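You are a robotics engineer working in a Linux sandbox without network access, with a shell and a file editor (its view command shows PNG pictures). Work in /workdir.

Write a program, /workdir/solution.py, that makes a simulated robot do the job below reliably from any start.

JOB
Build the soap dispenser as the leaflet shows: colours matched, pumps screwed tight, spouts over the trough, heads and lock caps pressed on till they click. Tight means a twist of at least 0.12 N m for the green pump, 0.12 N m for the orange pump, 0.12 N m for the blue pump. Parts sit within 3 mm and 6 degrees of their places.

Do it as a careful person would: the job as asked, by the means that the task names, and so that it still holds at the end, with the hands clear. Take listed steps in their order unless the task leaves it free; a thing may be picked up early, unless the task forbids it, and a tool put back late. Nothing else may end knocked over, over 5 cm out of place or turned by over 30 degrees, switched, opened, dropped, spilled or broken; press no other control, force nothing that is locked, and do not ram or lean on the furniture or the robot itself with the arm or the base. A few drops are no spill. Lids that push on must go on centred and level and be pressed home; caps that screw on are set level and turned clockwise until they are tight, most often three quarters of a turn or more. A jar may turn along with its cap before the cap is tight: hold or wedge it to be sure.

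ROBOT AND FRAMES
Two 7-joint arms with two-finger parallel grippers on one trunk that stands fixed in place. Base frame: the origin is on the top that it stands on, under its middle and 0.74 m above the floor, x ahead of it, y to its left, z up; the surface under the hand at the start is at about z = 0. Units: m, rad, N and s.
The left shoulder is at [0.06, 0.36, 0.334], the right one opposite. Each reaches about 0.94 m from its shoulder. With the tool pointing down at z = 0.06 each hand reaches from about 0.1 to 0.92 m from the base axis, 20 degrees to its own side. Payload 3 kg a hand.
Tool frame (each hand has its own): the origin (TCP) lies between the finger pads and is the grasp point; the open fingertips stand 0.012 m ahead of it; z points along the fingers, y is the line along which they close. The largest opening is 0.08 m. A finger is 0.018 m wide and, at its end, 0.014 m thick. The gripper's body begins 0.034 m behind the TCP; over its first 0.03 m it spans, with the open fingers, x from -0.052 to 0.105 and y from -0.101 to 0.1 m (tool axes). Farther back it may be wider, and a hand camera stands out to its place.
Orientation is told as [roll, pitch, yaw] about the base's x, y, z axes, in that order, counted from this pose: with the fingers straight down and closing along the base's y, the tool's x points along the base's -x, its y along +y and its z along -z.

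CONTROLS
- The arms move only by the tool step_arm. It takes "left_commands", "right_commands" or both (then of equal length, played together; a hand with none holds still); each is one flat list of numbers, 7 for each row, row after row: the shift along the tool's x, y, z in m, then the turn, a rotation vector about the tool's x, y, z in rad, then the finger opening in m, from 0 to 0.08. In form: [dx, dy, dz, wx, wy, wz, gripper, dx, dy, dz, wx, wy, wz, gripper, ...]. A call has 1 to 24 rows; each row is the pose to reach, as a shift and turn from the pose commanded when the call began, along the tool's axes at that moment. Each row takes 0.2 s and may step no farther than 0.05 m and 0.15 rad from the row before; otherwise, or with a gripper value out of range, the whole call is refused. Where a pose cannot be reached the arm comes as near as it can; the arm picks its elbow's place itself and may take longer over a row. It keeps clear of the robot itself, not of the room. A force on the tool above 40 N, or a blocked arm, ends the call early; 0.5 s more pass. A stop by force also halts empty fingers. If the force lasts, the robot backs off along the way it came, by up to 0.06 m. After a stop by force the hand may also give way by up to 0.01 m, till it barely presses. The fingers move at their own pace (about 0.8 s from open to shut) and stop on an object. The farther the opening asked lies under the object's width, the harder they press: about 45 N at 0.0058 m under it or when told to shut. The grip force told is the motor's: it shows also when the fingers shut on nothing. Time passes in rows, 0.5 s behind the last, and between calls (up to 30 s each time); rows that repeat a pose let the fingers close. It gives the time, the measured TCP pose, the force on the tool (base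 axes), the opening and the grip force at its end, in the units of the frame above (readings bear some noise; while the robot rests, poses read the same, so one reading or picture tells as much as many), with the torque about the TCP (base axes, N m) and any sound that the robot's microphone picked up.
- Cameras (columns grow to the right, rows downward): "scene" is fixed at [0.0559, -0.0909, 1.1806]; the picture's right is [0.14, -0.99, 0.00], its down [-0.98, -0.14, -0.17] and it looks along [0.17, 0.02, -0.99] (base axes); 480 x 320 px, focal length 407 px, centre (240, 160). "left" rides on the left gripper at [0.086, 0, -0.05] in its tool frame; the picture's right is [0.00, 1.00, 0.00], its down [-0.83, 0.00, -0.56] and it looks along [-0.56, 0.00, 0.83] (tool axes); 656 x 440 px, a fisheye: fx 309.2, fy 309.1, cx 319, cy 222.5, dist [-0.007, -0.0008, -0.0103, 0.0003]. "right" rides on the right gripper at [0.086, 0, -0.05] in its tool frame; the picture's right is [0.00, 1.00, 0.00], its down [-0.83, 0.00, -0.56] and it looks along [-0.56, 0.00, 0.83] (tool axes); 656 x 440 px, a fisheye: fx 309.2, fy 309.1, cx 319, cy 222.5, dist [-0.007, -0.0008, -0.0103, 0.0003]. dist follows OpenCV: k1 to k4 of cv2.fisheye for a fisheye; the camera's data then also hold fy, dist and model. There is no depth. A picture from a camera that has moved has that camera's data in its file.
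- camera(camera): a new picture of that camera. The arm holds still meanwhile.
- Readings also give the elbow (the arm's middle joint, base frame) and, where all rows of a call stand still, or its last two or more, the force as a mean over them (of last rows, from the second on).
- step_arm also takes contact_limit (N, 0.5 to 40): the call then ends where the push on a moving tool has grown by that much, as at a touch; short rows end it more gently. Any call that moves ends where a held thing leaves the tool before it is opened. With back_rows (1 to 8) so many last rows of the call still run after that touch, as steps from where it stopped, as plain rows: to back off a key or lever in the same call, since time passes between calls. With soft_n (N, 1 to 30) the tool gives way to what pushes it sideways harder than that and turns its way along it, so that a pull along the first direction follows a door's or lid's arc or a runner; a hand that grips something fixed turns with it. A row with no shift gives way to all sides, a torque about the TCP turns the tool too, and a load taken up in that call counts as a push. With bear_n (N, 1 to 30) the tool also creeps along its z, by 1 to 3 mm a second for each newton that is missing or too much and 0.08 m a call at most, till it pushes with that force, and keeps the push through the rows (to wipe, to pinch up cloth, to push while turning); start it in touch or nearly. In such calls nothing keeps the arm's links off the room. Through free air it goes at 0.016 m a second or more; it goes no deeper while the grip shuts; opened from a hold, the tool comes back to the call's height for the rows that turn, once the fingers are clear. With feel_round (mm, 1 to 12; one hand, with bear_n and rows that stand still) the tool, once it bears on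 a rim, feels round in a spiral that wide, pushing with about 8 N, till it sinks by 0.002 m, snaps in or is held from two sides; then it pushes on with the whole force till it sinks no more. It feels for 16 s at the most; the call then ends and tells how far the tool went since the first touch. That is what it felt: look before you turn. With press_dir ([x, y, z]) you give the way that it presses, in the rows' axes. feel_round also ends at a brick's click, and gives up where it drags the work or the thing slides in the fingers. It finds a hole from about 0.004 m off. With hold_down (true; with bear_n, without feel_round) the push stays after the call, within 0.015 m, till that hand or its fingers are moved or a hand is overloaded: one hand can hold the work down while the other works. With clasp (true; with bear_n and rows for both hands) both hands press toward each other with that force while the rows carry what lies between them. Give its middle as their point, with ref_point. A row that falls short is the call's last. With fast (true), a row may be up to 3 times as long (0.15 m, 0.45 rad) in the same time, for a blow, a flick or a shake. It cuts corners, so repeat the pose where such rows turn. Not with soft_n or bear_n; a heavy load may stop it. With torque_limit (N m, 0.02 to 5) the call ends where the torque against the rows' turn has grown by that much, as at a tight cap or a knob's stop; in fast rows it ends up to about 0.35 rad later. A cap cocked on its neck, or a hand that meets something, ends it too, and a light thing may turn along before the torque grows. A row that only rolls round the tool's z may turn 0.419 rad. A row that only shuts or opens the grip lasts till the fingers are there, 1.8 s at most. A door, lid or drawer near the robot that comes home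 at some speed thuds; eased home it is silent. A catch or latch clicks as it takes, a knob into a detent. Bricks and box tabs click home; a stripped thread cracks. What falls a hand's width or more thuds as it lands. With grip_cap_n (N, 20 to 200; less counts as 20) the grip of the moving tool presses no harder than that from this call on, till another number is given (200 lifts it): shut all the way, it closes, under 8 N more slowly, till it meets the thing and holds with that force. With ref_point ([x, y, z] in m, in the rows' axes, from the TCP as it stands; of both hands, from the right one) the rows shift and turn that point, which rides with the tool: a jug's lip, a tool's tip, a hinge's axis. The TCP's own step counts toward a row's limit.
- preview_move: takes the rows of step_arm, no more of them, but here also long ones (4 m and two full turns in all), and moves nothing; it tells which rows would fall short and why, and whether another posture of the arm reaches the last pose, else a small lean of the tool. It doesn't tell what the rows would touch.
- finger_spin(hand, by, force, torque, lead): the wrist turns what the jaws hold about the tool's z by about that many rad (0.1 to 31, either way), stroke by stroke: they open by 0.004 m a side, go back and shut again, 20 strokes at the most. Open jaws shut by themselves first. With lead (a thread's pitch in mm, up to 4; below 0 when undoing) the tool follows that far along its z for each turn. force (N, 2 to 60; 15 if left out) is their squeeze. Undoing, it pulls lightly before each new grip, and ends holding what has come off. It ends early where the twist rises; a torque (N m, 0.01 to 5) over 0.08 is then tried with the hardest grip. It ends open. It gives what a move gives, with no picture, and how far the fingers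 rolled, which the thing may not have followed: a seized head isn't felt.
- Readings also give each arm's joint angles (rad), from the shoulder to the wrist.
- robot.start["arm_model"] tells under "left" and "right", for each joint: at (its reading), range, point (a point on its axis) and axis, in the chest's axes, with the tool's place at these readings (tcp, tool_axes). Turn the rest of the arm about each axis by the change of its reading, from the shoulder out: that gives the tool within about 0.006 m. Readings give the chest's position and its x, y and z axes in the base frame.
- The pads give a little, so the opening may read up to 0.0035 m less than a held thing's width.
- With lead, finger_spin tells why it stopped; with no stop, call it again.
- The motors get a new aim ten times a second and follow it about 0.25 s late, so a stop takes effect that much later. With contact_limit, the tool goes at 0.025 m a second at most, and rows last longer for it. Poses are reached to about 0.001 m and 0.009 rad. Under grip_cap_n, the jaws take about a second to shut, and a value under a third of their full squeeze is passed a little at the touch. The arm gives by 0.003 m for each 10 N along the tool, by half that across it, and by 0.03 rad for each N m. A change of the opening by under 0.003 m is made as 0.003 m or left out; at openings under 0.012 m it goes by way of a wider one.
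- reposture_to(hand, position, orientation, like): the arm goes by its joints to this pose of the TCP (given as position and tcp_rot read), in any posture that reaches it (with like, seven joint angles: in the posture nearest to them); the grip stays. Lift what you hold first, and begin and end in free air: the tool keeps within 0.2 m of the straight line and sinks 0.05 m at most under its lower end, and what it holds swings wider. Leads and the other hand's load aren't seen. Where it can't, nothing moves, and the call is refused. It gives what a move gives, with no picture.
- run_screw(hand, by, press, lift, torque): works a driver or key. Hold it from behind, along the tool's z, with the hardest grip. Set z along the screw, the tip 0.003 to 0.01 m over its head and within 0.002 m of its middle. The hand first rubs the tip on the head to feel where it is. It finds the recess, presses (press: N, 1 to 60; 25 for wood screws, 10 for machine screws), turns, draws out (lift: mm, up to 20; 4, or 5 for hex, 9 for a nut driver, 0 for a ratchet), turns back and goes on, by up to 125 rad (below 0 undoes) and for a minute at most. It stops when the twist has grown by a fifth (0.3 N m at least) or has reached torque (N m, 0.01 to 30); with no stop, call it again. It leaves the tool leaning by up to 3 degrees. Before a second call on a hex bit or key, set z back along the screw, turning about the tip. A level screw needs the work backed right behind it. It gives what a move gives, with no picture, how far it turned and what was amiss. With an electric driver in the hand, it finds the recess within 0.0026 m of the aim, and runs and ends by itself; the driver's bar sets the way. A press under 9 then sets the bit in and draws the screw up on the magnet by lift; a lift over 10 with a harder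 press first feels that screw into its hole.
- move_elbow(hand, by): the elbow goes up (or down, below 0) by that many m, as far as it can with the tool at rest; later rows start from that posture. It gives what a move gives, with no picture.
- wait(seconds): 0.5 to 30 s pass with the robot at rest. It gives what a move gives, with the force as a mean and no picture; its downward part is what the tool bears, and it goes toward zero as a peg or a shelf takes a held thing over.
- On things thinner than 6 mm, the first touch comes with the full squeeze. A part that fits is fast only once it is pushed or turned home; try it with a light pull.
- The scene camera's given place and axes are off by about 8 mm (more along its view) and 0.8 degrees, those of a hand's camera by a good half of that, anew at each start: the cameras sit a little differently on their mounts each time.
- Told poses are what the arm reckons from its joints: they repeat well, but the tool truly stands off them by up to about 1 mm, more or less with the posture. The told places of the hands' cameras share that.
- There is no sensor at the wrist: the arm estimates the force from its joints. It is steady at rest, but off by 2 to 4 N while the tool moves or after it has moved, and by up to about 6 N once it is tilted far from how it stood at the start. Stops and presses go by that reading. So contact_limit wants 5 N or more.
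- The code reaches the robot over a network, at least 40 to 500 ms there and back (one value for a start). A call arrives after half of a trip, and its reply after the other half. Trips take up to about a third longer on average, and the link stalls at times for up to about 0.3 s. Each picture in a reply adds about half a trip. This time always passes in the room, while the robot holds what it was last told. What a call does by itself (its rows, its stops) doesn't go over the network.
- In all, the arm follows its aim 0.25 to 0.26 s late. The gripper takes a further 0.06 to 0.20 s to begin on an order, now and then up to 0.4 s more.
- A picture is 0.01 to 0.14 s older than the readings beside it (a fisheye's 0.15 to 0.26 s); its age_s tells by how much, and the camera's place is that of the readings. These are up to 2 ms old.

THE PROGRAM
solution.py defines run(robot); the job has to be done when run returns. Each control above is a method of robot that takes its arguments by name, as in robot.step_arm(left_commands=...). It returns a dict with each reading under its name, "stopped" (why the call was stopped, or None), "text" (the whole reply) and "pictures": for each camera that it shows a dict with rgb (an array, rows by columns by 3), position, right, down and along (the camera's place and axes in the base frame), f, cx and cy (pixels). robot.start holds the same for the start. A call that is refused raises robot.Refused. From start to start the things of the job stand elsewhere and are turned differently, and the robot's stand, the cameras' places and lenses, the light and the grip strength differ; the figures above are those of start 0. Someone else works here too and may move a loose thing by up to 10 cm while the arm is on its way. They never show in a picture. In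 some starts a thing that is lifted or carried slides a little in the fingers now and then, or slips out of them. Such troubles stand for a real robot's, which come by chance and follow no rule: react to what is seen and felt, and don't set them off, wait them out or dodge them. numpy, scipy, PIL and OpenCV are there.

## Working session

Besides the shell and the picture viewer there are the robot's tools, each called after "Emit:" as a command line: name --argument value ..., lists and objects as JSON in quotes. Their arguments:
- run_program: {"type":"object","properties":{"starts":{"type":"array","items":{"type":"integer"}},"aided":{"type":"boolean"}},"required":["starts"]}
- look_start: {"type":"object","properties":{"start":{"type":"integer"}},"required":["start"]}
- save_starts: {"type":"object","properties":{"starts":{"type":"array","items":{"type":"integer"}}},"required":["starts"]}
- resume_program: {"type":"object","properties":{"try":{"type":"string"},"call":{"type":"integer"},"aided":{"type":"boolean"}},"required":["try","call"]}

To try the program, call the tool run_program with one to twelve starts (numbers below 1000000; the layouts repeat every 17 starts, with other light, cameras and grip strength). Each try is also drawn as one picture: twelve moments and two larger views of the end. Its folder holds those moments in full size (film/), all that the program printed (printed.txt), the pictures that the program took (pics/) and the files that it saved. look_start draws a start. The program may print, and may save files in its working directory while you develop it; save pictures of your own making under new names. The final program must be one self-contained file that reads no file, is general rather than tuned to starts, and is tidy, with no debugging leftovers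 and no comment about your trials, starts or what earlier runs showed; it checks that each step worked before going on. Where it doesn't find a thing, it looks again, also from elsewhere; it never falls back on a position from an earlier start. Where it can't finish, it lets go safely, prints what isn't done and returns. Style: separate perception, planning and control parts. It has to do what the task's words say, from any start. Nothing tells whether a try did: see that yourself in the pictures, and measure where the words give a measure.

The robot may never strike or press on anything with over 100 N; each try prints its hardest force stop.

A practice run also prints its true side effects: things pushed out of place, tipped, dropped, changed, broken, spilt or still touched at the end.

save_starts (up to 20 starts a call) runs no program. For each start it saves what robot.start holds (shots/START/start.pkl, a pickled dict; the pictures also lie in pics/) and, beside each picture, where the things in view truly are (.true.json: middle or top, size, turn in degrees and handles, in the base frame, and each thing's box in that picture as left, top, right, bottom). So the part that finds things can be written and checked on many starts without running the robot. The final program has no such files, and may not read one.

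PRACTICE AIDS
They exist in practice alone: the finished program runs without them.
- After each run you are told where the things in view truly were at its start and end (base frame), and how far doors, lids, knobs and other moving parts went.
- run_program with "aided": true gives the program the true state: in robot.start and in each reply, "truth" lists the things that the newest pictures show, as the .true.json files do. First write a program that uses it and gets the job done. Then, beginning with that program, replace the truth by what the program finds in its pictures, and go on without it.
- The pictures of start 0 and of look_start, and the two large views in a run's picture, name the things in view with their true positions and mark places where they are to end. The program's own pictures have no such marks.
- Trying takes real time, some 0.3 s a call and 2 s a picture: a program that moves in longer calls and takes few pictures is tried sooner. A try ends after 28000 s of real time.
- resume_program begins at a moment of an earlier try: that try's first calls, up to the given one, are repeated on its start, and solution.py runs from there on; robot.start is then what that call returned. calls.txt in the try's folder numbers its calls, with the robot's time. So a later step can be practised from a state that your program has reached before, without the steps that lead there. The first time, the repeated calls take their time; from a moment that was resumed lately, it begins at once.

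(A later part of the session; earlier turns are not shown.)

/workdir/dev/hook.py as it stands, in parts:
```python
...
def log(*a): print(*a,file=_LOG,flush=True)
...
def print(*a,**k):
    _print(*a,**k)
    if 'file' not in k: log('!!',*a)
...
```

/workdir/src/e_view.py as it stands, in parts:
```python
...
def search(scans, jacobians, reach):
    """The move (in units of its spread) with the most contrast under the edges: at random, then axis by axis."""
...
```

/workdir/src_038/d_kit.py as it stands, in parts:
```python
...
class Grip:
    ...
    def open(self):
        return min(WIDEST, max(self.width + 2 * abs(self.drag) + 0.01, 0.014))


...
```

```bash
cd /workdir; cat > t96.py <<'E'
# plate carries with non-face grips
import re,glob,sys
for f in sorted(glob.glob('runs/03[2-8]_*/log.txt')):
    blocks=re.split(r'\n(?===)',open(f).read())
    for b in blocks:
        m=re.match(r'== t=([\d.]+) .* take (\w+) name plate (left|right) grip#(-?\d+) (\S+) ?(.*)',b)
        if not m or 'took True' not in b: continue
        w=float(re.search(r'took True w=([\d.]+)',b)[1])
        if w<0.01: continue
        before=re.findall(r'name plate True T(.*)',b[:b.index('took True')])
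        hands=re.findall(r'hand v(\d+) .* after T(.*?) d=',b)
        rest=[l.strip()[:100] for l in b[b.index('took True'):].split('\n') if re.match(r'\s+(touch|seated|inseat|\w+ name plate)|!!',l)]
        print(f[5:16],m[2],'#'+m[4],m[6][:40],'| pre',before[-1:],'| hand',hands[-1:]); [print('        ',l) for l in rest]
E
python t96.py
```

```text
033_start47 green #42 RELAY [580.0 462.5 0.0|-0.0 -0.0 -90.0] | pre ['[-0.3, 1.8, 0.0] yaw0.1 tilt0/0'] | hand [('48', '[-0.5, -0.1, -0.0] yaw-0.2 tilt0/0')]
         !! green name plate: the green name plate did not stay as it was put
033_start47 green #48 RELAY [500.0 662.5 2.0|-90.0 -0.0 -0.0] | pre ['[0.3, -0.0, 0.9] yaw0.4 tilt90/90'] | hand [('69', '[-0.4, 0.3, -0.6] yaw0.2 tilt89/90')]
         green name plate True T[-0.5, 0.0, -1.0] yaw-0.1 tilt90/90
033_start47 green #45 RELAY [180.0 702.5 0.0|0.0 0.0 -45.0] | pre ['[-0.3, 0.0, -0.2] yaw0.4 tilt90/90'] | hand [('73', '[0.3, -1.3, -0.8] yaw0.0 tilt3/0')]
         !! green name plate: the green name plate has slipped out of the fingers
033_start47 green #46 RELAY [500.0 662.5 0.0|0.0 0.0 180.0] | pre ['[-0.1, -0.0, 1.0] yaw-0.1 tilt90/90'] | hand [('107', '[-0.1, 1.0, -0.9] yaw0.1 tilt177/0')]
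         green name plate True T[-0.1, 2.0, 0.0] yaw5.0 tilt180/0
033_start47 blue #39  | pre ['[-0.2, 0.7, 0.0] yaw0.2 tilt0/0'] | hand []
         !! blue name plate: the blue name plate has slipped out of the fingers
033_start48 green #40  | pre ['[-0.4, 1.7, 0.0] yaw-1.6 tilt0/0'] | hand [('47', '[-0.4, 0.7, -0.3] yaw-1.1 tilt0/0')]
         touch [-0.6 0.1 -0.2|0.0 0.2 -0.2] short=0
         seated [-0.6 0.1 -0.2|0.0 0.2 -0.2] fast=False
         inseat v48 green name plate True [-0.3 -0.2 1.1|3.4 0.4 -0.0] 0.96/100 T[-0.4, 0.7, -0.2] yaw-1.4 ti
037_start53 blue #38  | pre ['[0.7, 0.2, 0.0] yaw0.4 tilt0/0'] | hand [('54', '[-0.1, -0.4, -0.0] yaw0.6 tilt1/0')]
         touch [0.0 -0.2 -0.1|-0.0 0.3 -0.2] short=0
         seated [0.0 -0.2 -0.1|-0.0 0.3 -0.2] fast=False
         inseat v55 blue name plate True [-0.1 -0.3 2.4|3.8 0.3 -0.1] 0.96/102 T[0.0, 0.3, -0.2] yaw-0.1 tilt
037_start58 blue #45  | pre ['[-0.4, -1.3, -1.0] yaw-0.1 tilt90/88'] | hand [('73', '[-0.3, -1.2, -0.8] yaw-0.9 tilt0/0')]
         touch [0.6 -0.2 0.8|-0.2 -0.1 0.0] short=0
         seated [0.6 -0.2 0.8|-0.2 -0.1 0.0] fast=False
         inseat v74 blue name plate True [0.1 -0.0 1.7|0.9 0.3 -0.1] 0.99/64 T[0.7, -1.8, -0.2] yaw-0.9 tilt1
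037_start60 green #46 RELAY [460.0 487.5 0.0|0.0 0.0 0.0] | pre ['[0.1, 0.6, 0.0] yaw1.9 tilt0/0'] | hand []
         !! green name plate: the green name plate has slipped out of the fingers
037_start60 green #75 RELAY [460.0 447.5 2.0|69.3 -69.3 -69.3] | pre ['[-0.9, -0.0, 0.6] yaw0.4 tilt90/90'] | hand [('67', '[-0.1, -0.1, 0.0] yaw0.9 tilt90/90')]
         green name plate True T[-0.2, -0.0, 0.3] yaw-0.1 tilt90/90
037_start60 green #45 RELAY [460.0 447.5 2.0|69.3 -69.3 -69.3] | pre ['[0.2, -0.0, 0.7] yaw-0.0 tilt90/90'] | hand [('72', '[-0.6, -0.3, 0.1] yaw0.2 tilt90/90')]
         green name plate True T[-0.3, -0.0, 0.3] yaw0.5 tilt90/90
037_start60 green #45 RELAY [460.0 447.5 2.0|69.3 -69.3 -69.3] | pre ['[0.1, -0.0, -0.2] yaw-0.4 tilt90/90'] | hand [('76', '[0.0, -0.0, -0.3] yaw-0.1 tilt90/90')]
         !! green name plate: the green name plate has slipped out of the fingers
037_start60 green #54 RELAY [460.0 447.5 2.0|-69.3 -69.3 69.3] | pre ['[-0.3, -0.0, -0.2] yaw0.4 tilt90/90'] | hand [('98', '[-0.4, -0.5, 0.1] yaw0.1 tilt90/91')]
         green name plate True T[-0.3, 0.0, -0.7] yaw0.3 tilt90/90
037_start60 green #45 RELAY [460.0 447.5 2.0|69.3 -69.3 -69.3] | pre ['[-0.7, 0.0, -0.4] yaw0.1 tilt90/90'] | hand [('103', '[0.4, -0.7, -0.0] yaw0.0 tilt90/90')]
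         green name plate True T[0.3, -0.0, 0.7] yaw0.3 tilt90/90
037_start60 green #45 RELAY [460.0 447.5 2.0|69.3 -69.3 -69.3] | pre ['[0.6, -0.0, -0.3] yaw-0.0 tilt90/90'] | hand [('108', '[-0.0, -0.6, -0.1] yaw0.0 tilt90/90')]
         green name plate True T[0.6, -0.0, 1.4] yaw1.0 tilt90/90
037_start60 green #45 RELAY [460.0 447.5 2.0|69.3 -69.3 -69.3] | pre ['[0.7, -0.0, 0.1] yaw-0.0 tilt90/90'] | hand [('112', '[-0.3, -0.1, 0.3] yaw-0.1 tilt90/90')]
         !! green name plate: the green name plate has slipped out of the fingers
037_start60 green #69 RELAY [460.0 447.5 2.0|69.3 -69.3 -69.3] | pre ['[-0.8, -0.0, 0.4] yaw0.5 tilt90/90'] | hand [('136', '[0.8, -0.3, 0.4] yaw-0.1 tilt90/90')]
         green name plate True T[-0.2, -0.0, -0.3] yaw0.5 tilt90/90
037_start60 green #45 RELAY [460.0 447.5 2.0|69.3 -69.3 -69.3] | pre ['[0.5, -0.0, -0.7] yaw0.2 tilt90/90'] | hand [('141', '[-0.2, -0.8, -1.2] yaw0.1 tilt90/90')]
         green name plate True T[-0.5, -0.0, 1.2] yaw0.6 tilt90/90
037_start60 green #45 RELAY [460.0 447.5 2.0|69.3 -69.3 -69.3] | pre ['[-0.3, -0.0, -0.1] yaw0.5 tilt90/90'] | hand [('146', '[-0.3, -1.0, -0.1] yaw0.1 tilt90/90')]
         green name plate True T[-0.4, -0.0, 1.3] yaw0.3 tilt90/90
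037_start60 green #45 RELAY [460.0 447.5 2.0|69.3 -69.3 -69.3] | pre ['[-0.1, -0.0, 0.3] yaw-0.1 tilt90/90'] | hand [('151', '[-0.3, -0.4, 0.3] yaw-0.3 tilt90/90')]
         green name plate True T[0.6, -0.0, 0.9] yaw0.6 tilt90/90
037_start60 green #45 RELAY [460.0 447.5 2.0|69.3 -69.3 -69.3] | pre ['[0.4, -0.0, -0.8] yaw0.2 tilt90/90'] | hand [('156', '[-0.4, -0.3, 0.0] yaw-0.1 tilt90/90')]
         green name plate True T[0.4, -0.0, 1.1] yaw0.9 tilt90/90
037_start60 green #45 RELAY [460.0 447.5 2.0|69.3 -69.3 -69.3] | pre ['[0.3, -0.0, -0.6] yaw0.2 tilt90/90'] | hand [('161', '[-0.4, -0.4, -0.1] yaw-0.2 tilt90/90')]
         green name plate True T[0.4, -0.0, 1.5] yaw0.2 tilt90/90
037_start60 green #45 RELAY [460.0 447.5 2.0|69.3 -69.3 -69.3] | pre ['[0.6, -0.0, 0.0] yaw-0.0 tilt90/90'] | hand [('166', '[-0.7, -0.2, -0.2] yaw-0.2 tilt90/90')]
         green name plate True T[0.4, -0.0, 1.0] yaw0.8 tilt90/90
037_start60 green #45 RELAY [460.0 447.5 2.0|69.3 -69.3 -69.3] | pre ['[0.6, -0.0, -0.5] yaw0.3 tilt90/90'] | hand [('171', '[-0.2, -0.0, -0.1] yaw0.1 tilt90/90')]
         green name plate True T[0.3, -0.0, 1.1] yaw0.7 tilt90/90
         !! green name plate: it does not get to its seat
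037_start60 green #45 RELAY [460.0 447.5 2.0|69.3 -69.3 -69.3] | pre ['[0.2, -0.0, -0.7] yaw0.7 tilt90/90'] | hand [('196', '[-0.0, -0.5, -0.9] yaw0.0 tilt90/90')]
         green name plate True T[-0.5, -0.0, 1.6] yaw0.2 tilt90/90
037_start60 green #45 RELAY [460.0 447.5 2.0|69.3 -69.3 -69.3] | pre ['[-0.5, -0.0, -0.1] yaw-0.2 tilt90/90'] | hand [('201', '[-0.3, -0.0, 0.0] yaw0.0 tilt90/90')]
         green name plate True T[-0.5, -0.0, 0.3] yaw0.5 tilt90/90
037_start60 green #45 RELAY [460.0 447.5 2.0|69.3 -69.3 -69.3] | pre ['[-0.3, -0.0, -0.7] yaw-0.1 tilt90/90'] | hand [('206', '[-0.4, -0.9, -0.4] yaw-0.0 tilt90/90')]
         green name plate True T[0.3, -0.0, 2.0] yaw0.4 tilt90/90
037_start60 green #45 RELAY [460.0 447.5 2.0|69.3 -69.3 -69.3] | pre ['[0.3, -0.0, 0.5] yaw0.2 tilt90/90'] | hand [('211', '[-0.1, -0.1, 0.0] yaw0.0 tilt90/90')]
         green name plate True T[-0.3, -0.0, 1.1] yaw1.0 tilt90/90
037_start60 green #45 RELAY [460.0 447.5 2.0|69.3 -69.3 -69.3] | pre ['[0.1, -0.0, 0.1] yaw0.3 tilt90/90'] | hand [('216', '[-0.4, -0.3, -0.1] yaw-0.2 tilt90/90')]
         green name plate True T[-0.5, -0.0, 1.0] yaw0.7 tilt90/90
037_start60 green #45 RELAY [460.0 447.5 2.0|69.3 -69.3 -69.3] | pre ['[-0.5, -0.0, 0.2] yaw0.3 tilt90/90'] | hand [('221', '[-0.2, 0.1, 0.1] yaw0.2 tilt90/90')]
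         green name plate True T[-0.4, -0.0, 0.7] yaw0.1 tilt90/90
037_start60 green #45 RELAY [460.0 447.5 2.0|69.3 -69.3 -69.3] | pre ['[-0.1, -0.0, -0.6] yaw0.2 tilt90/90'] | hand [('226', '[-0.3, -0.2, -0.8] yaw0.2 tilt90/90')]
         green name plate True T[-0.5, -0.0, 2.0] yaw0.6 tilt90/90
037_start60 green #45 RELAY [460.0 447.5 2.0|69.3 -69.3 -69.3] | pre ['[-0.2, -0.0, 0.5] yaw0.4 tilt90/90'] | hand [('230', '[-0.4, -0.1, 0.1] yaw0.3 tilt90/90')]
         !! green name plate: the green name plate has slipped out of the fingers
037_start60 green #72 RELAY [460.0 447.5 2.0|-69.3 -69.3 69.3] | pre ['[-0.5, -0.0, 0.2] yaw0.7 tilt90/90'] | hand [('252', '[0.1, -0.2, 0.1] yaw0.3 tilt90/90')]
         green name plate True T[0.1, 0.0, 0.4] yaw0.0 tilt90/90
037_start60 green #45 RELAY [460.0 447.5 2.0|69.3 -69.3 -69.3] | pre ['[-0.0, 0.0, -0.3] yaw0.2 tilt90/90'] | hand [('257', '[0.1, -0.1, 0.0] yaw0.0 tilt90/90')]
         green name plate True T[-0.1, -0.0, 1.6] yaw0.4 tilt90/90
037_start60 green #45 RELAY [460.0 447.5 2.0|69.3 -69.3 -69.3] | pre ['[0.3, -0.0, -0.4] yaw-0.0 tilt90/90'] | hand [('262', '[0.2, 0.0, -0.2] yaw-0.1 tilt90/90')]
         green name plate True T[0.3, -0.0, 0.6] yaw0.0 tilt90/90
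037_start60 green #45 RELAY [460.0 447.5 2.0|69.3 -69.3 -69.3] | pre ['[0.4, -0.0, -1.2] yaw0.2 tilt90/90'] | hand [('267', '[-0.3, -0.8, -0.9] yaw0.8 tilt90/90')]
         green name plate True T[0.2, -0.0, 1.3] yaw0.3 tilt90/90
037_start60 green #45 RELAY [460.0 447.5 2.0|69.3 -69.3 -69.3] | pre ['[0.7, -0.0, 0.7] yaw0.3 tilt90/90'] | hand [('272', '[0.1, -1.3, 0.2] yaw-0.2 tilt88/90')]
         green name plate True T[0.4, -0.0, 0.9] yaw0.1 tilt90/90
037_start60 green #45 RELAY [460.0 447.5 2.0|69.3 -69.3 -69.3] | pre ['[0.5, -0.0, -0.2] yaw-0.2 tilt90/90'] | hand [('277', '[-0.1, 0.1, 0.0] yaw0.1 tilt90/90')]
         green name plate True T[0.4, -0.0, 0.9] yaw0.6 tilt90/90
037_start60 green #45 RELAY [460.0 447.5 2.0|69.3 -69.3 -69.3] | pre ['[0.6, -0.0, -0.2] yaw0.0 tilt90/90'] | hand [('282', '[-0.0, -0.5, -0.6] yaw0.0 tilt90/90')]
         green name plate True T[-0.5, -0.0, 1.1] yaw0.4 tilt90/90
037_start60 green #45 RELAY [460.0 447.5 2.0|69.3 -69.3 -69.3] | pre ['[-0.3, -0.0, -0.2] yaw-0.2 tilt90/90'] | hand [('287', '[0.3, -0.4, -0.2] yaw0.2 tilt90/90')]
         green name plate True T[-0.2, -0.0, 1.1] yaw0.7 tilt90/90
         !! green name plate: it does not get to its seat
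037_start60 green #45 RELAY [140.0 -192.5 0.0|0.0 0.0 -45.0] | pre ['[0.1, -0.0, -0.4] yaw-0.1 tilt90/90'] | hand [('308', '[0.3, -0.1, -0.3] yaw-0.2 tilt0/0')]
         green name plate True T[0.1, 0.6, 0.0] yaw-0.2 tilt0/0
037_start60 blue #54 RELAY [580.0 -152.5 2.0|0.0 -127.3 127.3 | pre ['[-1.0, -0.0, 1.3] yaw0.3 tilt90/90'] | hand []
         !! blue name plate: the blue name plate has slipped out of the fingers
037_start60 blue #60 RELAY [580.0 -152.5 2.0|0.0 -127.3 127.3 | pre ['[-0.9, -0.0, -0.4] yaw0.4 tilt90/90'] | hand [('377', '[-0.1, 0.3, 1.6] yaw0.0 tilt89/91')]
         blue name plate True T[0.2, 0.0, 0.6] yaw0.3 tilt90/90
037_start60 blue #46 RELAY [580.0 -152.5 0.0|0.0 0.0 -45.0] | pre ['[0.2, 0.0, 0.2] yaw0.3 tilt90/90'] | hand [('382', '[0.1, -0.3, -0.6] yaw0.0 tilt0/0')]
         !! blue name plate: the blue name plate did not stay as it was put
037_start60 blue #60 RELAY [580.0 -152.5 2.0|0.0 -127.3 127.3 | pre ['[-0.8, -0.0, -0.2] yaw-0.2 tilt90/90'] | hand [('409', '[-0.4, 0.5, 1.9] yaw0.1 tilt88/91')]
         blue name plate True T[0.6, 0.0, 1.2] yaw0.6 tilt90/90
037_start60 blue #46 RELAY [580.0 -152.5 0.0|0.0 0.0 0.0] | pre ['[-0.2, 0.0, 1.7] yaw0.4 tilt90/90'] | hand [('414', '[-0.2, -1.6, 0.0] yaw-0.1 tilt1/0')]
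         !! blue name plate: the blue name plate did not stay as it was put
037_start60 blue #60 RELAY [580.0 -152.5 2.0|0.0 -127.3 127.3 | pre ['[-0.4, -0.0, -0.1] yaw0.3 tilt90/90'] | hand []
         !! blue name plate: the blue name plate has slipped out of the fingers
037_start60 blue #60 RELAY [580.0 -152.5 2.0|0.0 -127.3 127.3 | pre ['[-0.3, -0.0, -0.9] yaw0.5 tilt90/90'] | hand [('459', '[-0.0, 0.3, 1.4] yaw0.3 tilt88/90')]
         blue name plate True T[0.1, 0.0, 0.6] yaw-0.1 tilt90/90
037_start60 blue #46 RELAY [580.0 -152.5 0.0|0.0 0.0 -45.0] | pre ['[-0.2, 0.0, 0.5] yaw0.1 tilt90/90'] | hand [('464', '[0.8, -1.3, 0.1] yaw0.1 tilt0/0')]
         !! blue name plate: the blue name plate did not stay as it was put
037_start60 blue #60 RELAY [580.0 -152.5 2.0|0.0 -127.3 127.3 | pre ['[-0.4, -0.0, -0.4] yaw0.4 tilt90/90'] | hand [('489', '[0.1, 0.3, 1.3] yaw0.2 tilt88/91')]
         blue name plate True T[0.7, 0.0, 0.8] yaw0.5 tilt90/90
037_start60 blue #46 RELAY [580.0 -152.5 0.0|0.0 0.0 -45.0] | pre ['[0.4, 0.0, 0.8] yaw1.4 tilt90/90'] | hand [('494', '[0.4, -2.0, 0.2] yaw-0.1 tilt0/0')]
         blue name plate True T[0.5, -0.3, 0.0] yaw0.0 tilt1/0
037_start62 blue #38  | pre ['[-0.2, -0.0, 0.0] yaw0.9 tilt0/0'] | hand [('172', '[-0.7, -0.3, 0.5] yaw0.3 tilt1/1')]
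         touch [0.3 0.3 9.0|-0.0 -0.2 -0.1] short=0
         seated [0.6 1.2 -0.9|0.1 -0.1 -0.2] fast=False
         inseat v173 blue name plate True [0.7 0.2 1.7|-0.3 -0.2 0.0] 0.99/100 T[0.3, 1.4, -0.2] yaw0.2 tilt5
038_start63 orange #41  | pre ['[0.1, 0.6, 0.0] yaw-0.2 tilt0/0'] | hand [('50', '[0.2, -0.7, 0.1] yaw0.4 tilt0/0')]
         touch [0.7 0.3 -0.5|-0.0 0.2 -0.2] short=0
         seated [0.7 0.3 -0.5|-0.0 0.2 -0.2] fast=False
         inseat v53 orange name plate True [0.1 -0.5 0.1|-1.2 0.7 0.0] 0.61/277 T[0.9, -0.1, -0.2] yaw0.3 til
038_start64 green #46 RELAY [500.0 662.5 0.0|0.0 0.0 180.0] | pre ['[0.5, -0.4, 0.0] yaw0.8 tilt0/0'] | hand [('38', '[0.1, -1.0, -0.2] yaw-0.2 tilt0/0')]
         green name plate True T[1.1, -0.9, 0.0] yaw-0.7 tilt0/0
038_start64 blue #36  | pre ['[0.8, 0.8, 0.0] yaw0.5 tilt0/0'] | hand [('75', '[-0.1, -0.5, -0.2] yaw0.7 tilt0/0')]
         touch [0.3 -0.4 -0.5|-0.2 0.0 -0.0] short=0
         seated [0.3 -0.4 -0.5|-0.2 0.0 -0.0] fast=False
         inseat v78 blue name plate True [-0.3 -0.6 -0.7|0.2 0.1 0.1] 0.81/264 T[0.1, -0.1, -0.2] yaw0.6 tilt
038_start65 green #40  | pre ['[-0.1, 0.5, 0.0] yaw0.2 tilt0/0'] | hand [('43', '[0.4, 1.4, -2.1] yaw1.2 tilt2/0')]
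         touch [-0.4 -0.0 12.5|0.1 -0.0 -0.2] short=0
         seated [0.4 -3.9 1.4|-0.1 0.0 -1.4] fast=False
         inseat v46 green name plate True [0.3 0.3 0.3|5.5 0.5 0.1] 0.81/310 T[0.9, -1.8, -0.2] yaw-0.0 tilt6
038_start66 green #45  | pre ['[-0.4, -0.4, 0.0] yaw0.1 tilt66/65'] | hand [('59', '[0.1, 0.1, -0.1] yaw0.2 tilt1/0')]
         touch [-0.1 -0.3 -0.1|-0.2 0.1 -0.1] short=0
         seated [-0.1 -0.3 -0.1|-0.2 0.1 -0.1] fast=False
         inseat v62 green name plate True [-0.7 0.6 0.4|1.0 -0.3 0.2] 0.67/284 T[0.2, 1.0, -0.2] yaw0.1 tilt1
038_start69 green #-1  | pre ['[1.7, 0.2, 0.0] yaw0.0 tilt0/0'] | hand []
         !! green name plate: the left arm finds no free path
038_start69 orange #43  | pre ['[-0.3, 4.2, 0.0] yaw0.2 tilt17/0'] | hand [('56', '[-0.9, -0.3, 0.1] yaw0.2 tilt16/0')]
         touch [0.4 -0.4 8.9|-0.1 0.1 -0.1] short=0
         seated [-2.5 -7.7 0.7|-1.0 0.3 -0.4] fast=False
         inseat v59 orange name plate False [-0.3 -0.0 -7.8|-1.4 2.0 0.1] 0.44/232 T[-0.8, -15.2, -8.2] yaw3.
         !! orange name plate: the orange name plate did not stay as it was put
038_start69 orange #52 RELAY [300.0 -260.0 2.0|-69.3 69.3 -69.3 | pre ['[0.2, 1.8, 2.9] yaw-0.2 tilt112/114'] | hand [('100', '[-0.8, -0.1, -0.2] yaw0.8 tilt88/90')]
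         orange name plate True T[0.2, 0.0, 0.2] yaw-0.4 tilt90/90
038_start69 orange #46 RELAY [300.0 -260.0 0.0|0.0 0.0 90.0] | pre ['[0.1, 0.0, 0.8] yaw-0.6 tilt90/90'] | hand [('105', '[-0.0, -0.5, -0.3] yaw0.1 tilt0/0')]
         !! orange name plate: the orange name plate did not stay as it was put
038_start70 blue #38  | pre ['[0.3, -0.6, 0.0] yaw-0.2 tilt0/0'] | hand [('57', '[0.4, -1.7, -0.1] yaw-0.3 tilt0/0')]
         touch [0.3 0.8 -0.9|-0.0 0.1 0.1] short=0
         seated [0.3 0.8 -0.9|-0.0 0.1 0.1] fast=False
         inseat v60 blue name plate True [0.3 -0.2 0.3|1.0 -0.1 -0.0] 0.88/316 T[0.9, -1.0, -0.2] yaw-0.1 til
038_start71 blue #45 RELAY [180.0 170.0 0.0|-0.0 -0.0 -135.0] | pre ['[-0.7, -0.7, 0.0] yaw-1.1 tilt12/0'] | hand [('81', '[0.3, 1.4, 0.7] yaw-0.2 tilt9/0')]
         !! blue name plate: the blue name plate did not stay as it was put
038_start71 blue #54 RELAY [540.0 -710.0 2.0|-41.8 100.8 -100 | pre ['[0.2, -0.0, 0.1] yaw0.1 tilt90/90'] | hand [('123', '[-0.5, 0.7, -1.0] yaw-0.2 tilt90/90')]
         blue name plate True T[-0.2, 0.0, -1.2] yaw0.0 tilt90/90
038_start71 blue #45 RELAY [180.0 170.0 0.0|-0.0 -0.0 -135.0] | pre ['[-0.6, 0.0, 0.1] yaw-0.1 tilt90/90'] | hand []
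         !! blue name plate: the right arm finds no free path
038_start73 blue #38  | pre ['[-0.1, -0.4, 0.0] yaw0.6 tilt0/0'] | hand [('52', '[0.3, 0.0, -2.3] yaw1.1 tilt1/0')]
         touch [0.7 -0.4 12.5|-0.2 0.1 -0.1] short=0
         seated [1.6 -1.1 2.5|0.0 -0.2 -0.2] fast=False
         inseat v55 blue name plate True [0.6 -0.0 1.2|0.7 0.6 0.0] 0.79/297 T[0.9, -1.6, -0.2] yaw-0.0 tilt1
```

```bash
cd /workdir; (time python t90.py '038_*' 'trough,lock bar') 2>&1 | cut -c1-170 > o1.txt & (time python t90.py '038_*' 'name plate') 2>&1 | cut -c1-170 > o2.txt; wait; cat o1.txt o2.txt
```

```text
63 85 3 trough T stand True [0.4 0.1 0.0 0.81 0.78 0.73 0.45 [0.9 0.5 -0.1|0.9 0.2 0.2]  T[1.9, 1.1, 0.3] yaw0.8 tilt0/0
63 142 3 lock bar T stand True [-1.0 -0.0 0.0 0.96 0.95 0.93 0.46 [0.4 -0.5 -0.4|0.1 0.0 -0.1]  T[-0.3, -0.5, -0.5] yaw0.2 tilt0/0
64 112 3 trough T stand True [-0.4 -0.7 0.0 0.83 0.70 0.67 0.50 [0.1 0.9 -0.5|-0.7 0.1 -0.1]  T[0.1, -0.3, 0.3] yaw-0.1 tilt0/0
64 140 3 lock bar T stand True [0.2 -0.9 0.0 0.93 0.94 0.65 0.47 [-0.5 -0.4 -1.2|-0.3 -0.0 0.1]  T[-1.0, 0.7, -0.5] yaw-0.4 tilt0/0
65 85 3 trough T stand True [0.7 0.2 0.0 0.75 0.73 0.66 0.43 [0.4 -0.1 0.6|0.6 0.1 0.0]  T[1.8, 0.1, 0.3] yaw-0.3 tilt0/0
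66 83 3 trough F stand True [-0.3 1.3 0.0 0.55 0.63 0.58 0.43 [0.4 -2.0 1.5|-0.8 -0.6 -0.4]  T[-0.4, -1.2, 0.3] yaw0.2 tilt0/0
66 108 3 trough F stand True [-0.8 -0.2 0.0 0.55 0.56 0.58 0.35 [1.7 -1.4 3.2|-0.4 -2.2 -0.5]  T[-0.4, -1.4, 2.3] yaw-0.3 tilt1/0
66 178 3 trough T stand True [0.1 1.5 0.0 0.63 0.61 0.57 0.38 [0.6 -0.7 -0.0|0.5 -0.1 0.0]  T[0.2, -0.6, 0.3] yaw0.3 tilt0/0
66 206 3 lock bar T stand True [-1.9 2.3 0.0 0.73 0.55 0.43 0.47 [0.4 -2.6 -0.6|0.3 0.0 -0.2]  T[-0.4, -0.8, -0.5] yaw0.5 tilt0/0
67 69 3 trough F stand True [1.0 0.0 0.0 0.95 0.93 0.73 0.65 [-3.0 0.6 1.2|-0.9 0.4 0.1]  T[-1.1, 0.5, 2.3] yaw-0.2 tilt1/0
67 94 3 trough T stand True [1.6 0.8 0.0 0.67 0.59 0.61 0.46 [1.1 -0.9 0.6|0.4 0.0 0.2]  T[2.0, 0.8, 0.3] yaw0.5 tilt0/0
67 123 3 lock bar T stand True [0.2 1.7 0.0 0.71 0.69 0.66 0.46 [0.1 0.4 0.1|-0.2 -0.2 -0.0]  T[0.6, -1.7, -0.5] yaw0.4 tilt0/0
68 67 3 trough F stand True [-0.4 4.1 0.0 0.84 0.86 0.77 0.53 [-0.6 -0.5 0.0|-0.0 0.3 -0.2]  T[-1.1, 3.5, 0.3] yaw-0.3 tilt0/0
68 108 3 lock bar T stand True [-1.5 1.2 0.0 0.89 0.90 0.71 0.51 [0.9 -0.1 -0.4|0.0 0.3 0.1]  T[-0.2, 1.3, -0.5] yaw-0.0 tilt0/0
70 67 3 trough T stand True [0.7 -0.3 0.0 0.79 0.73 0.74 0.70 [-0.0 -0.3 0.3|-2.1 0.2 0.1]  T[0.0, -0.0, 0.3] yaw-0.1 tilt0/0
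70 90 3 lock bar T stand True [-0.5 -0.1 0.0 0.85 0.86 0.56 0.59 [-0.1 -0.0 -0.3|-0.3 -0.1 0.3]  T[0.0, -0.0, -0.5] yaw0.8 tilt0/0
71 146 3 trough F stand True [-0.8 3.6 0.0 0.53 0.53 0.64 0.51 [-1.7 0.6 3.0|4.6 0.7 0.0]  T[0.2, 1.7, 0.3] yaw0.9 tilt0/0
71 170 3 trough F stand True [-2.3 1.6 0.0 0.71 0.52 0.45 0.45 [0.0 -1.3 -3.5|-0.4 0.0 -0.0]  T[-1.7, 1.7, 0.3] yaw-0.4 tilt0/0
71 211 3 lock bar T stand False [0.0 0.0 0.0 0.47 0.47 0.49 0.28 [-0.8 -0.1 2.5|1.5 0.8 -0.0]  T[-0.3, -1.9, -0.5] yaw0.8 tilt0/0
72 91 3 trough T stand True [0.2 1.0 0.0 0.77 0.74 0.44 0.40 [0.7 -0.5 -1.2|-1.5 -0.2 0.4]  T[1.4, 0.0, 0.3] yaw0.3 tilt0/0
72 119 3 lock bar T stand True [1.2 -0.6 0.0 0.61 0.59 0.56 0.44 [-0.5 0.2 0.3|-0.7 0.2 -0.1]  T[-0.8, 1.1, -0.5] yaw0.0 tilt0/0
73 62 3 trough F stand True [0.1 -0.3 0.0 0.74 0.74 0.74 0.76 [-1.4 0.8 2.8|2.4 0.5 0.1]  T[-0.7, 0.1, 0.3] yaw0.8 tilt0/0
73 148 3 lock bar T stand True [-0.6 -0.2 0.0 0.65 0.61 0.64 0.50 [-0.9 -0.3 0.6|-0.9 -0.1 0.2]  T[-0.6, -0.9, -0.5] yaw0.1 tilt0/0
74 85 3 trough T stand True [-0.7 -1.4 0.0 0.86 0.65 0.71 0.78 [0.8 1.1 -0.1|0.2 0.2 -0.1]  T[0.1, -1.0, 0.3] yaw0.1 tilt0/0
74 108 3 lock bar T stand True [-0.2 -0.8 0.0 0.91 0.92 0.60 0.52 [0.2 0.6 -0.9|0.0 0.1 0.2]  T[0.4, 1.2, -0.5] yaw0.2 tilt0/0

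real	0m37.369s
user	0m40.938s
sys	0m0.262s
63 46 3 green nam T stand True [0.9 -0.3 0.0 0.70 0.64 0.56 0.56 [-0.2 -0.8 0.4|-1.3 0.0 -0.1]  T[-0.6, -0.1, -0.2] yaw-0.7 tilt0/0
63 53 3 orange na T stand True [-0.2 -0.6 0.0 0.63 0.69 0.67 0.52 [-0.3 -0.0 2.6|-1.1 2.5 0.1]  T[0.9, -0.1, -0.2] yaw0.3 tilt0/0
63 60 3 blue name F stand True [0.2 -0.3 0.0 0.67 0.64 0.67 0.62 [0.7 -0.1 -1.0|0.1 -0.3 0.0]  T[0.3, -0.9, -0.2] yaw0.4 tilt0/0
64 46 3 green nam T stand True [0.6 0.3 0.0 0.73 0.68 0.69 0.61 [0.4 -0.2 -0.3|-1.1 0.3 0.3]  T[0.0, 0.4, -0.2] yaw-0.1 tilt0/0
64 53 3 orange na F stand True [0.8 0.3 0.0 0.78 0.57 0.55 0.56 [0.7 -0.2 -0.3|0.7 0.1 0.1]  T[0.1, -0.7, -0.2] yaw0.8 tilt1/0
64 78 3 blue name T stand True [-0.4 0.2 0.0 0.80 0.75 0.59 0.54 [-0.6 -0.4 -0.5|0.1 -0.1 0.1]  T[0.1, -0.1, -0.2] yaw0.6 tilt1/0
65 46 3 green nam T stand True [-0.2 -0.1 0.0 0.78 0.81 0.62 0.49 [0.6 0.6 0.5|6.0 0.4 0.1]  T[0.9, -1.8, -0.2] yaw-0.0 tilt6/0
65 53 3 orange na F stand True [-0.4 -0.7 0.0 0.55 0.49 0.48 0.43 [0.5 0.1 0.2|-0.5 0.4 -0.0]  T[-0.1, -0.4, -0.2] yaw0.1 tilt0/0
65 78 3 blue name T stand True [1.7 0.5 0.0 0.68 0.66 0.55 0.48 [-0.1 0.1 -0.4|-0.5 -0.1 -0.0]  T[-1.3, -0.8, -0.2] yaw0.0 tilt0/0
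66 62 3 green nam T stand True [-0.1 -0.0 0.0 0.69 0.64 0.57 0.58 [-0.8 0.4 0.3|1.1 -0.3 0.2]  T[0.2, 1.0, -0.2] yaw0.1 tilt1/0
66 69 3 orange na T stand True [-0.4 0.7 0.0 0.65 0.56 0.39 0.40 [1.2 0.2 -0.2|0.8 0.8 0.1]  T[-0.7, -1.4, -0.2] yaw0.2 tilt1/0
66 76 3 blue name T stand True [1.3 -0.2 0.0 0.77 0.74 0.67 0.60 [0.8 -0.5 0.4|-0.0 0.3 0.2]  T[-0.7, 0.1, -0.2] yaw0.2 tilt0/0
67 48 3 green nam T stand True [-0.1 -1.0 0.0 0.81 0.68 0.62 0.58 [-0.5 0.4 -0.5|-0.3 -0.4 0.0]  T[-1.0, -1.0, -0.2] yaw-0.6 tilt0/0
67 55 3 orange na T stand True [1.2 0.0 0.0 0.78 0.69 0.65 0.58 [0.5 0.1 -0.5|0.4 -0.1 -0.0]  T[-0.7, 0.2, -0.2] yaw-0.4 tilt0/0
67 62 3 blue name T stand True [1.6 0.6 0.0 0.83 0.69 0.63 0.58 [0.4 0.1 -0.4|-0.4 0.1 0.1]  T[-0.2, 0.8, -0.2] yaw-0.6 tilt0/0
68 46 3 green nam T stand True [0.7 -0.2 0.0 0.80 0.81 0.63 0.52 [0.2 -0.8 1.0|-7.5 0.8 -0.3]  T[-0.5, 1.4, -0.2] yaw-0.3 tilt7/0
68 53 3 orange na T stand True [0.5 -0.2 0.0 0.79 0.65 0.61 0.54 [-0.1 0.1 -0.1|1.0 -0.3 -0.1]  T[-1.7, -0.3, -0.2] yaw-0.3 tilt0/0
68 60 3 blue name T stand True [1.0 -0.1 0.0 0.76 0.58 0.54 0.42 [-0.2 -0.6 0.1|-0.2 0.1 0.1]  T[-1.6, 0.0, -0.2] yaw-0.3 tilt1/0
69 52 2 green nam T stand True [-0.0 0.3 0.0 0.74 0.56 0.37 0.57 [0.1 -0.5 -0.1|2.0 -0.3 0.0]  T[-2.0, -0.2, -0.2] yaw-0.2 tilt4/0
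69 59 3 orange na F stand True [0.6 -0.1 0.0 0.36 0.43 0.39 0.43 [-0.5 -0.1 8.2|-1.2 2.6 -0.0]  T[-0.8, -15.2, -8.2] yaw3.1 tilt112/0
70 46 3 green nam T stand True [0.9 -0.0 0.0 0.84 0.74 0.61 0.54 [0.5 -0.1 0.0|0.7 -0.2 -0.1]  T[0.0, -0.5, -0.2] yaw-0.2 tilt0/0
70 53 3 orange na T stand True [0.8 -0.1 0.0 0.77 0.78 0.52 0.51 [0.2 -0.3 0.4|-0.3 0.2 -0.1]  T[-0.2, -0.3, -0.2] yaw-0.2 tilt0/0
70 60 3 blue name T stand True [0.5 -0.7 0.0 0.89 0.86 0.83 0.58 [-0.1 -0.0 0.2|0.2 -0.2 -0.0]  T[0.9, -1.0, -0.2] yaw-0.1 tilt0/0
71 53 3 green nam T stand True [1.5 -3.3 0.0 0.59 0.55 0.46 0.36 [-0.3 0.2 -0.8|-0.8 -0.4 0.1]  T[0.6, -1.3, -0.2] yaw0.5 tilt0/0
71 60 3 orange na F stand True [0.4 3.0 0.0 0.54 0.55 0.41 0.38 [-0.5 -0.6 1.6|2.9 -1.4 0.0]  T[-1.5, -3.3, -0.2] yaw0.5 tilt4/0
71 139 3 blue name T stand True [0.7 -3.3 0.0 0.63 0.66 0.51 0.41 [0.5 1.3 1.7|-1.2 1.5 0.0]  T[1.6, -1.8, -0.2] yaw0.5 tilt1/0
72 41 3 green nam T stand True [-0.1 0.5 0.0 0.73 0.53 0.47 0.54 [-0.5 -0.2 -1.0|0.5 -0.2 -0.2]  T[-0.4, -1.0, -0.2] yaw0.2 tilt0/0
72 48 3 orange na F stand True [-0.4 0.1 0.0 0.60 0.52 0.55 0.49 [0.2 0.3 -0.5|0.8 0.3 -0.1]  T[0.6, -0.4, -0.2] yaw0.2 tilt0/0
72 73 3 orange na T stand True [1.4 -1.0 0.0 0.78 0.70 0.49 0.45 [1.1 -0.5 0.0|-0.0 0.0 0.1]  T[-0.5, 1.0, -0.2] yaw0.2 tilt0/0
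72 80 3 blue name T stand True [-0.6 -0.4 0.0 0.64 0.54 0.51 0.51 [1.1 -0.0 -0.3|-0.7 0.5 -0.2]  T[0.6, -0.2, -0.2] yaw0.2 tilt0/0
73 41 3 green nam T stand True [-1.2 -0.0 0.0 0.73 0.71 0.54 0.44 [-0.7 0.6 -0.0|-3.2 -0.6 0.0]  T[-1.9, 1.0, -0.2] yaw-0.1 tilt5/0
73 48 3 orange na T stand True [-0.6 0.0 0.0 0.74 0.72 0.53 0.48 [0.2 -0.4 0.2|-0.6 -0.1 0.1]  T[0.1, -0.0, -0.2] yaw0.9 tilt0/0
73 55 3 blue name T stand True [0.9 -1.2 0.0 0.77 0.77 0.75 0.46 [-0.0 0.2 1.0|-1.1 0.1 0.1]  T[0.9, -1.6, -0.2] yaw-0.0 tilt1/0
74 41 3 green nam F stand True [0.3 0.5 0.0 0.80 0.61 0.54 0.50 [0.8 0.1 -1.1|-0.2 0.7 -0.1]  T[1.2, 0.1, -0.2] yaw0.1 tilt0/0
74 71 3 orange na T stand True [0.0 0.1 0.0 0.63 0.58 0.58 0.44 [0.3 -0.2 -0.2|-1.2 0.5 0.1]  T[0.7, 0.1, -0.2] yaw0.1 tilt0/0
74 78 3 blue name T stand True [1.2 0.1 0.0 0.74 0.65 0.51 0.46 [0.0 -0.1 -0.5|0.5 -0.2 0.1]  T[-0.4, 0.3, -0.2] yaw0.1 tilt0/0

real	0m35.654s
user	0m31.494s
sys	0m0.551s
```

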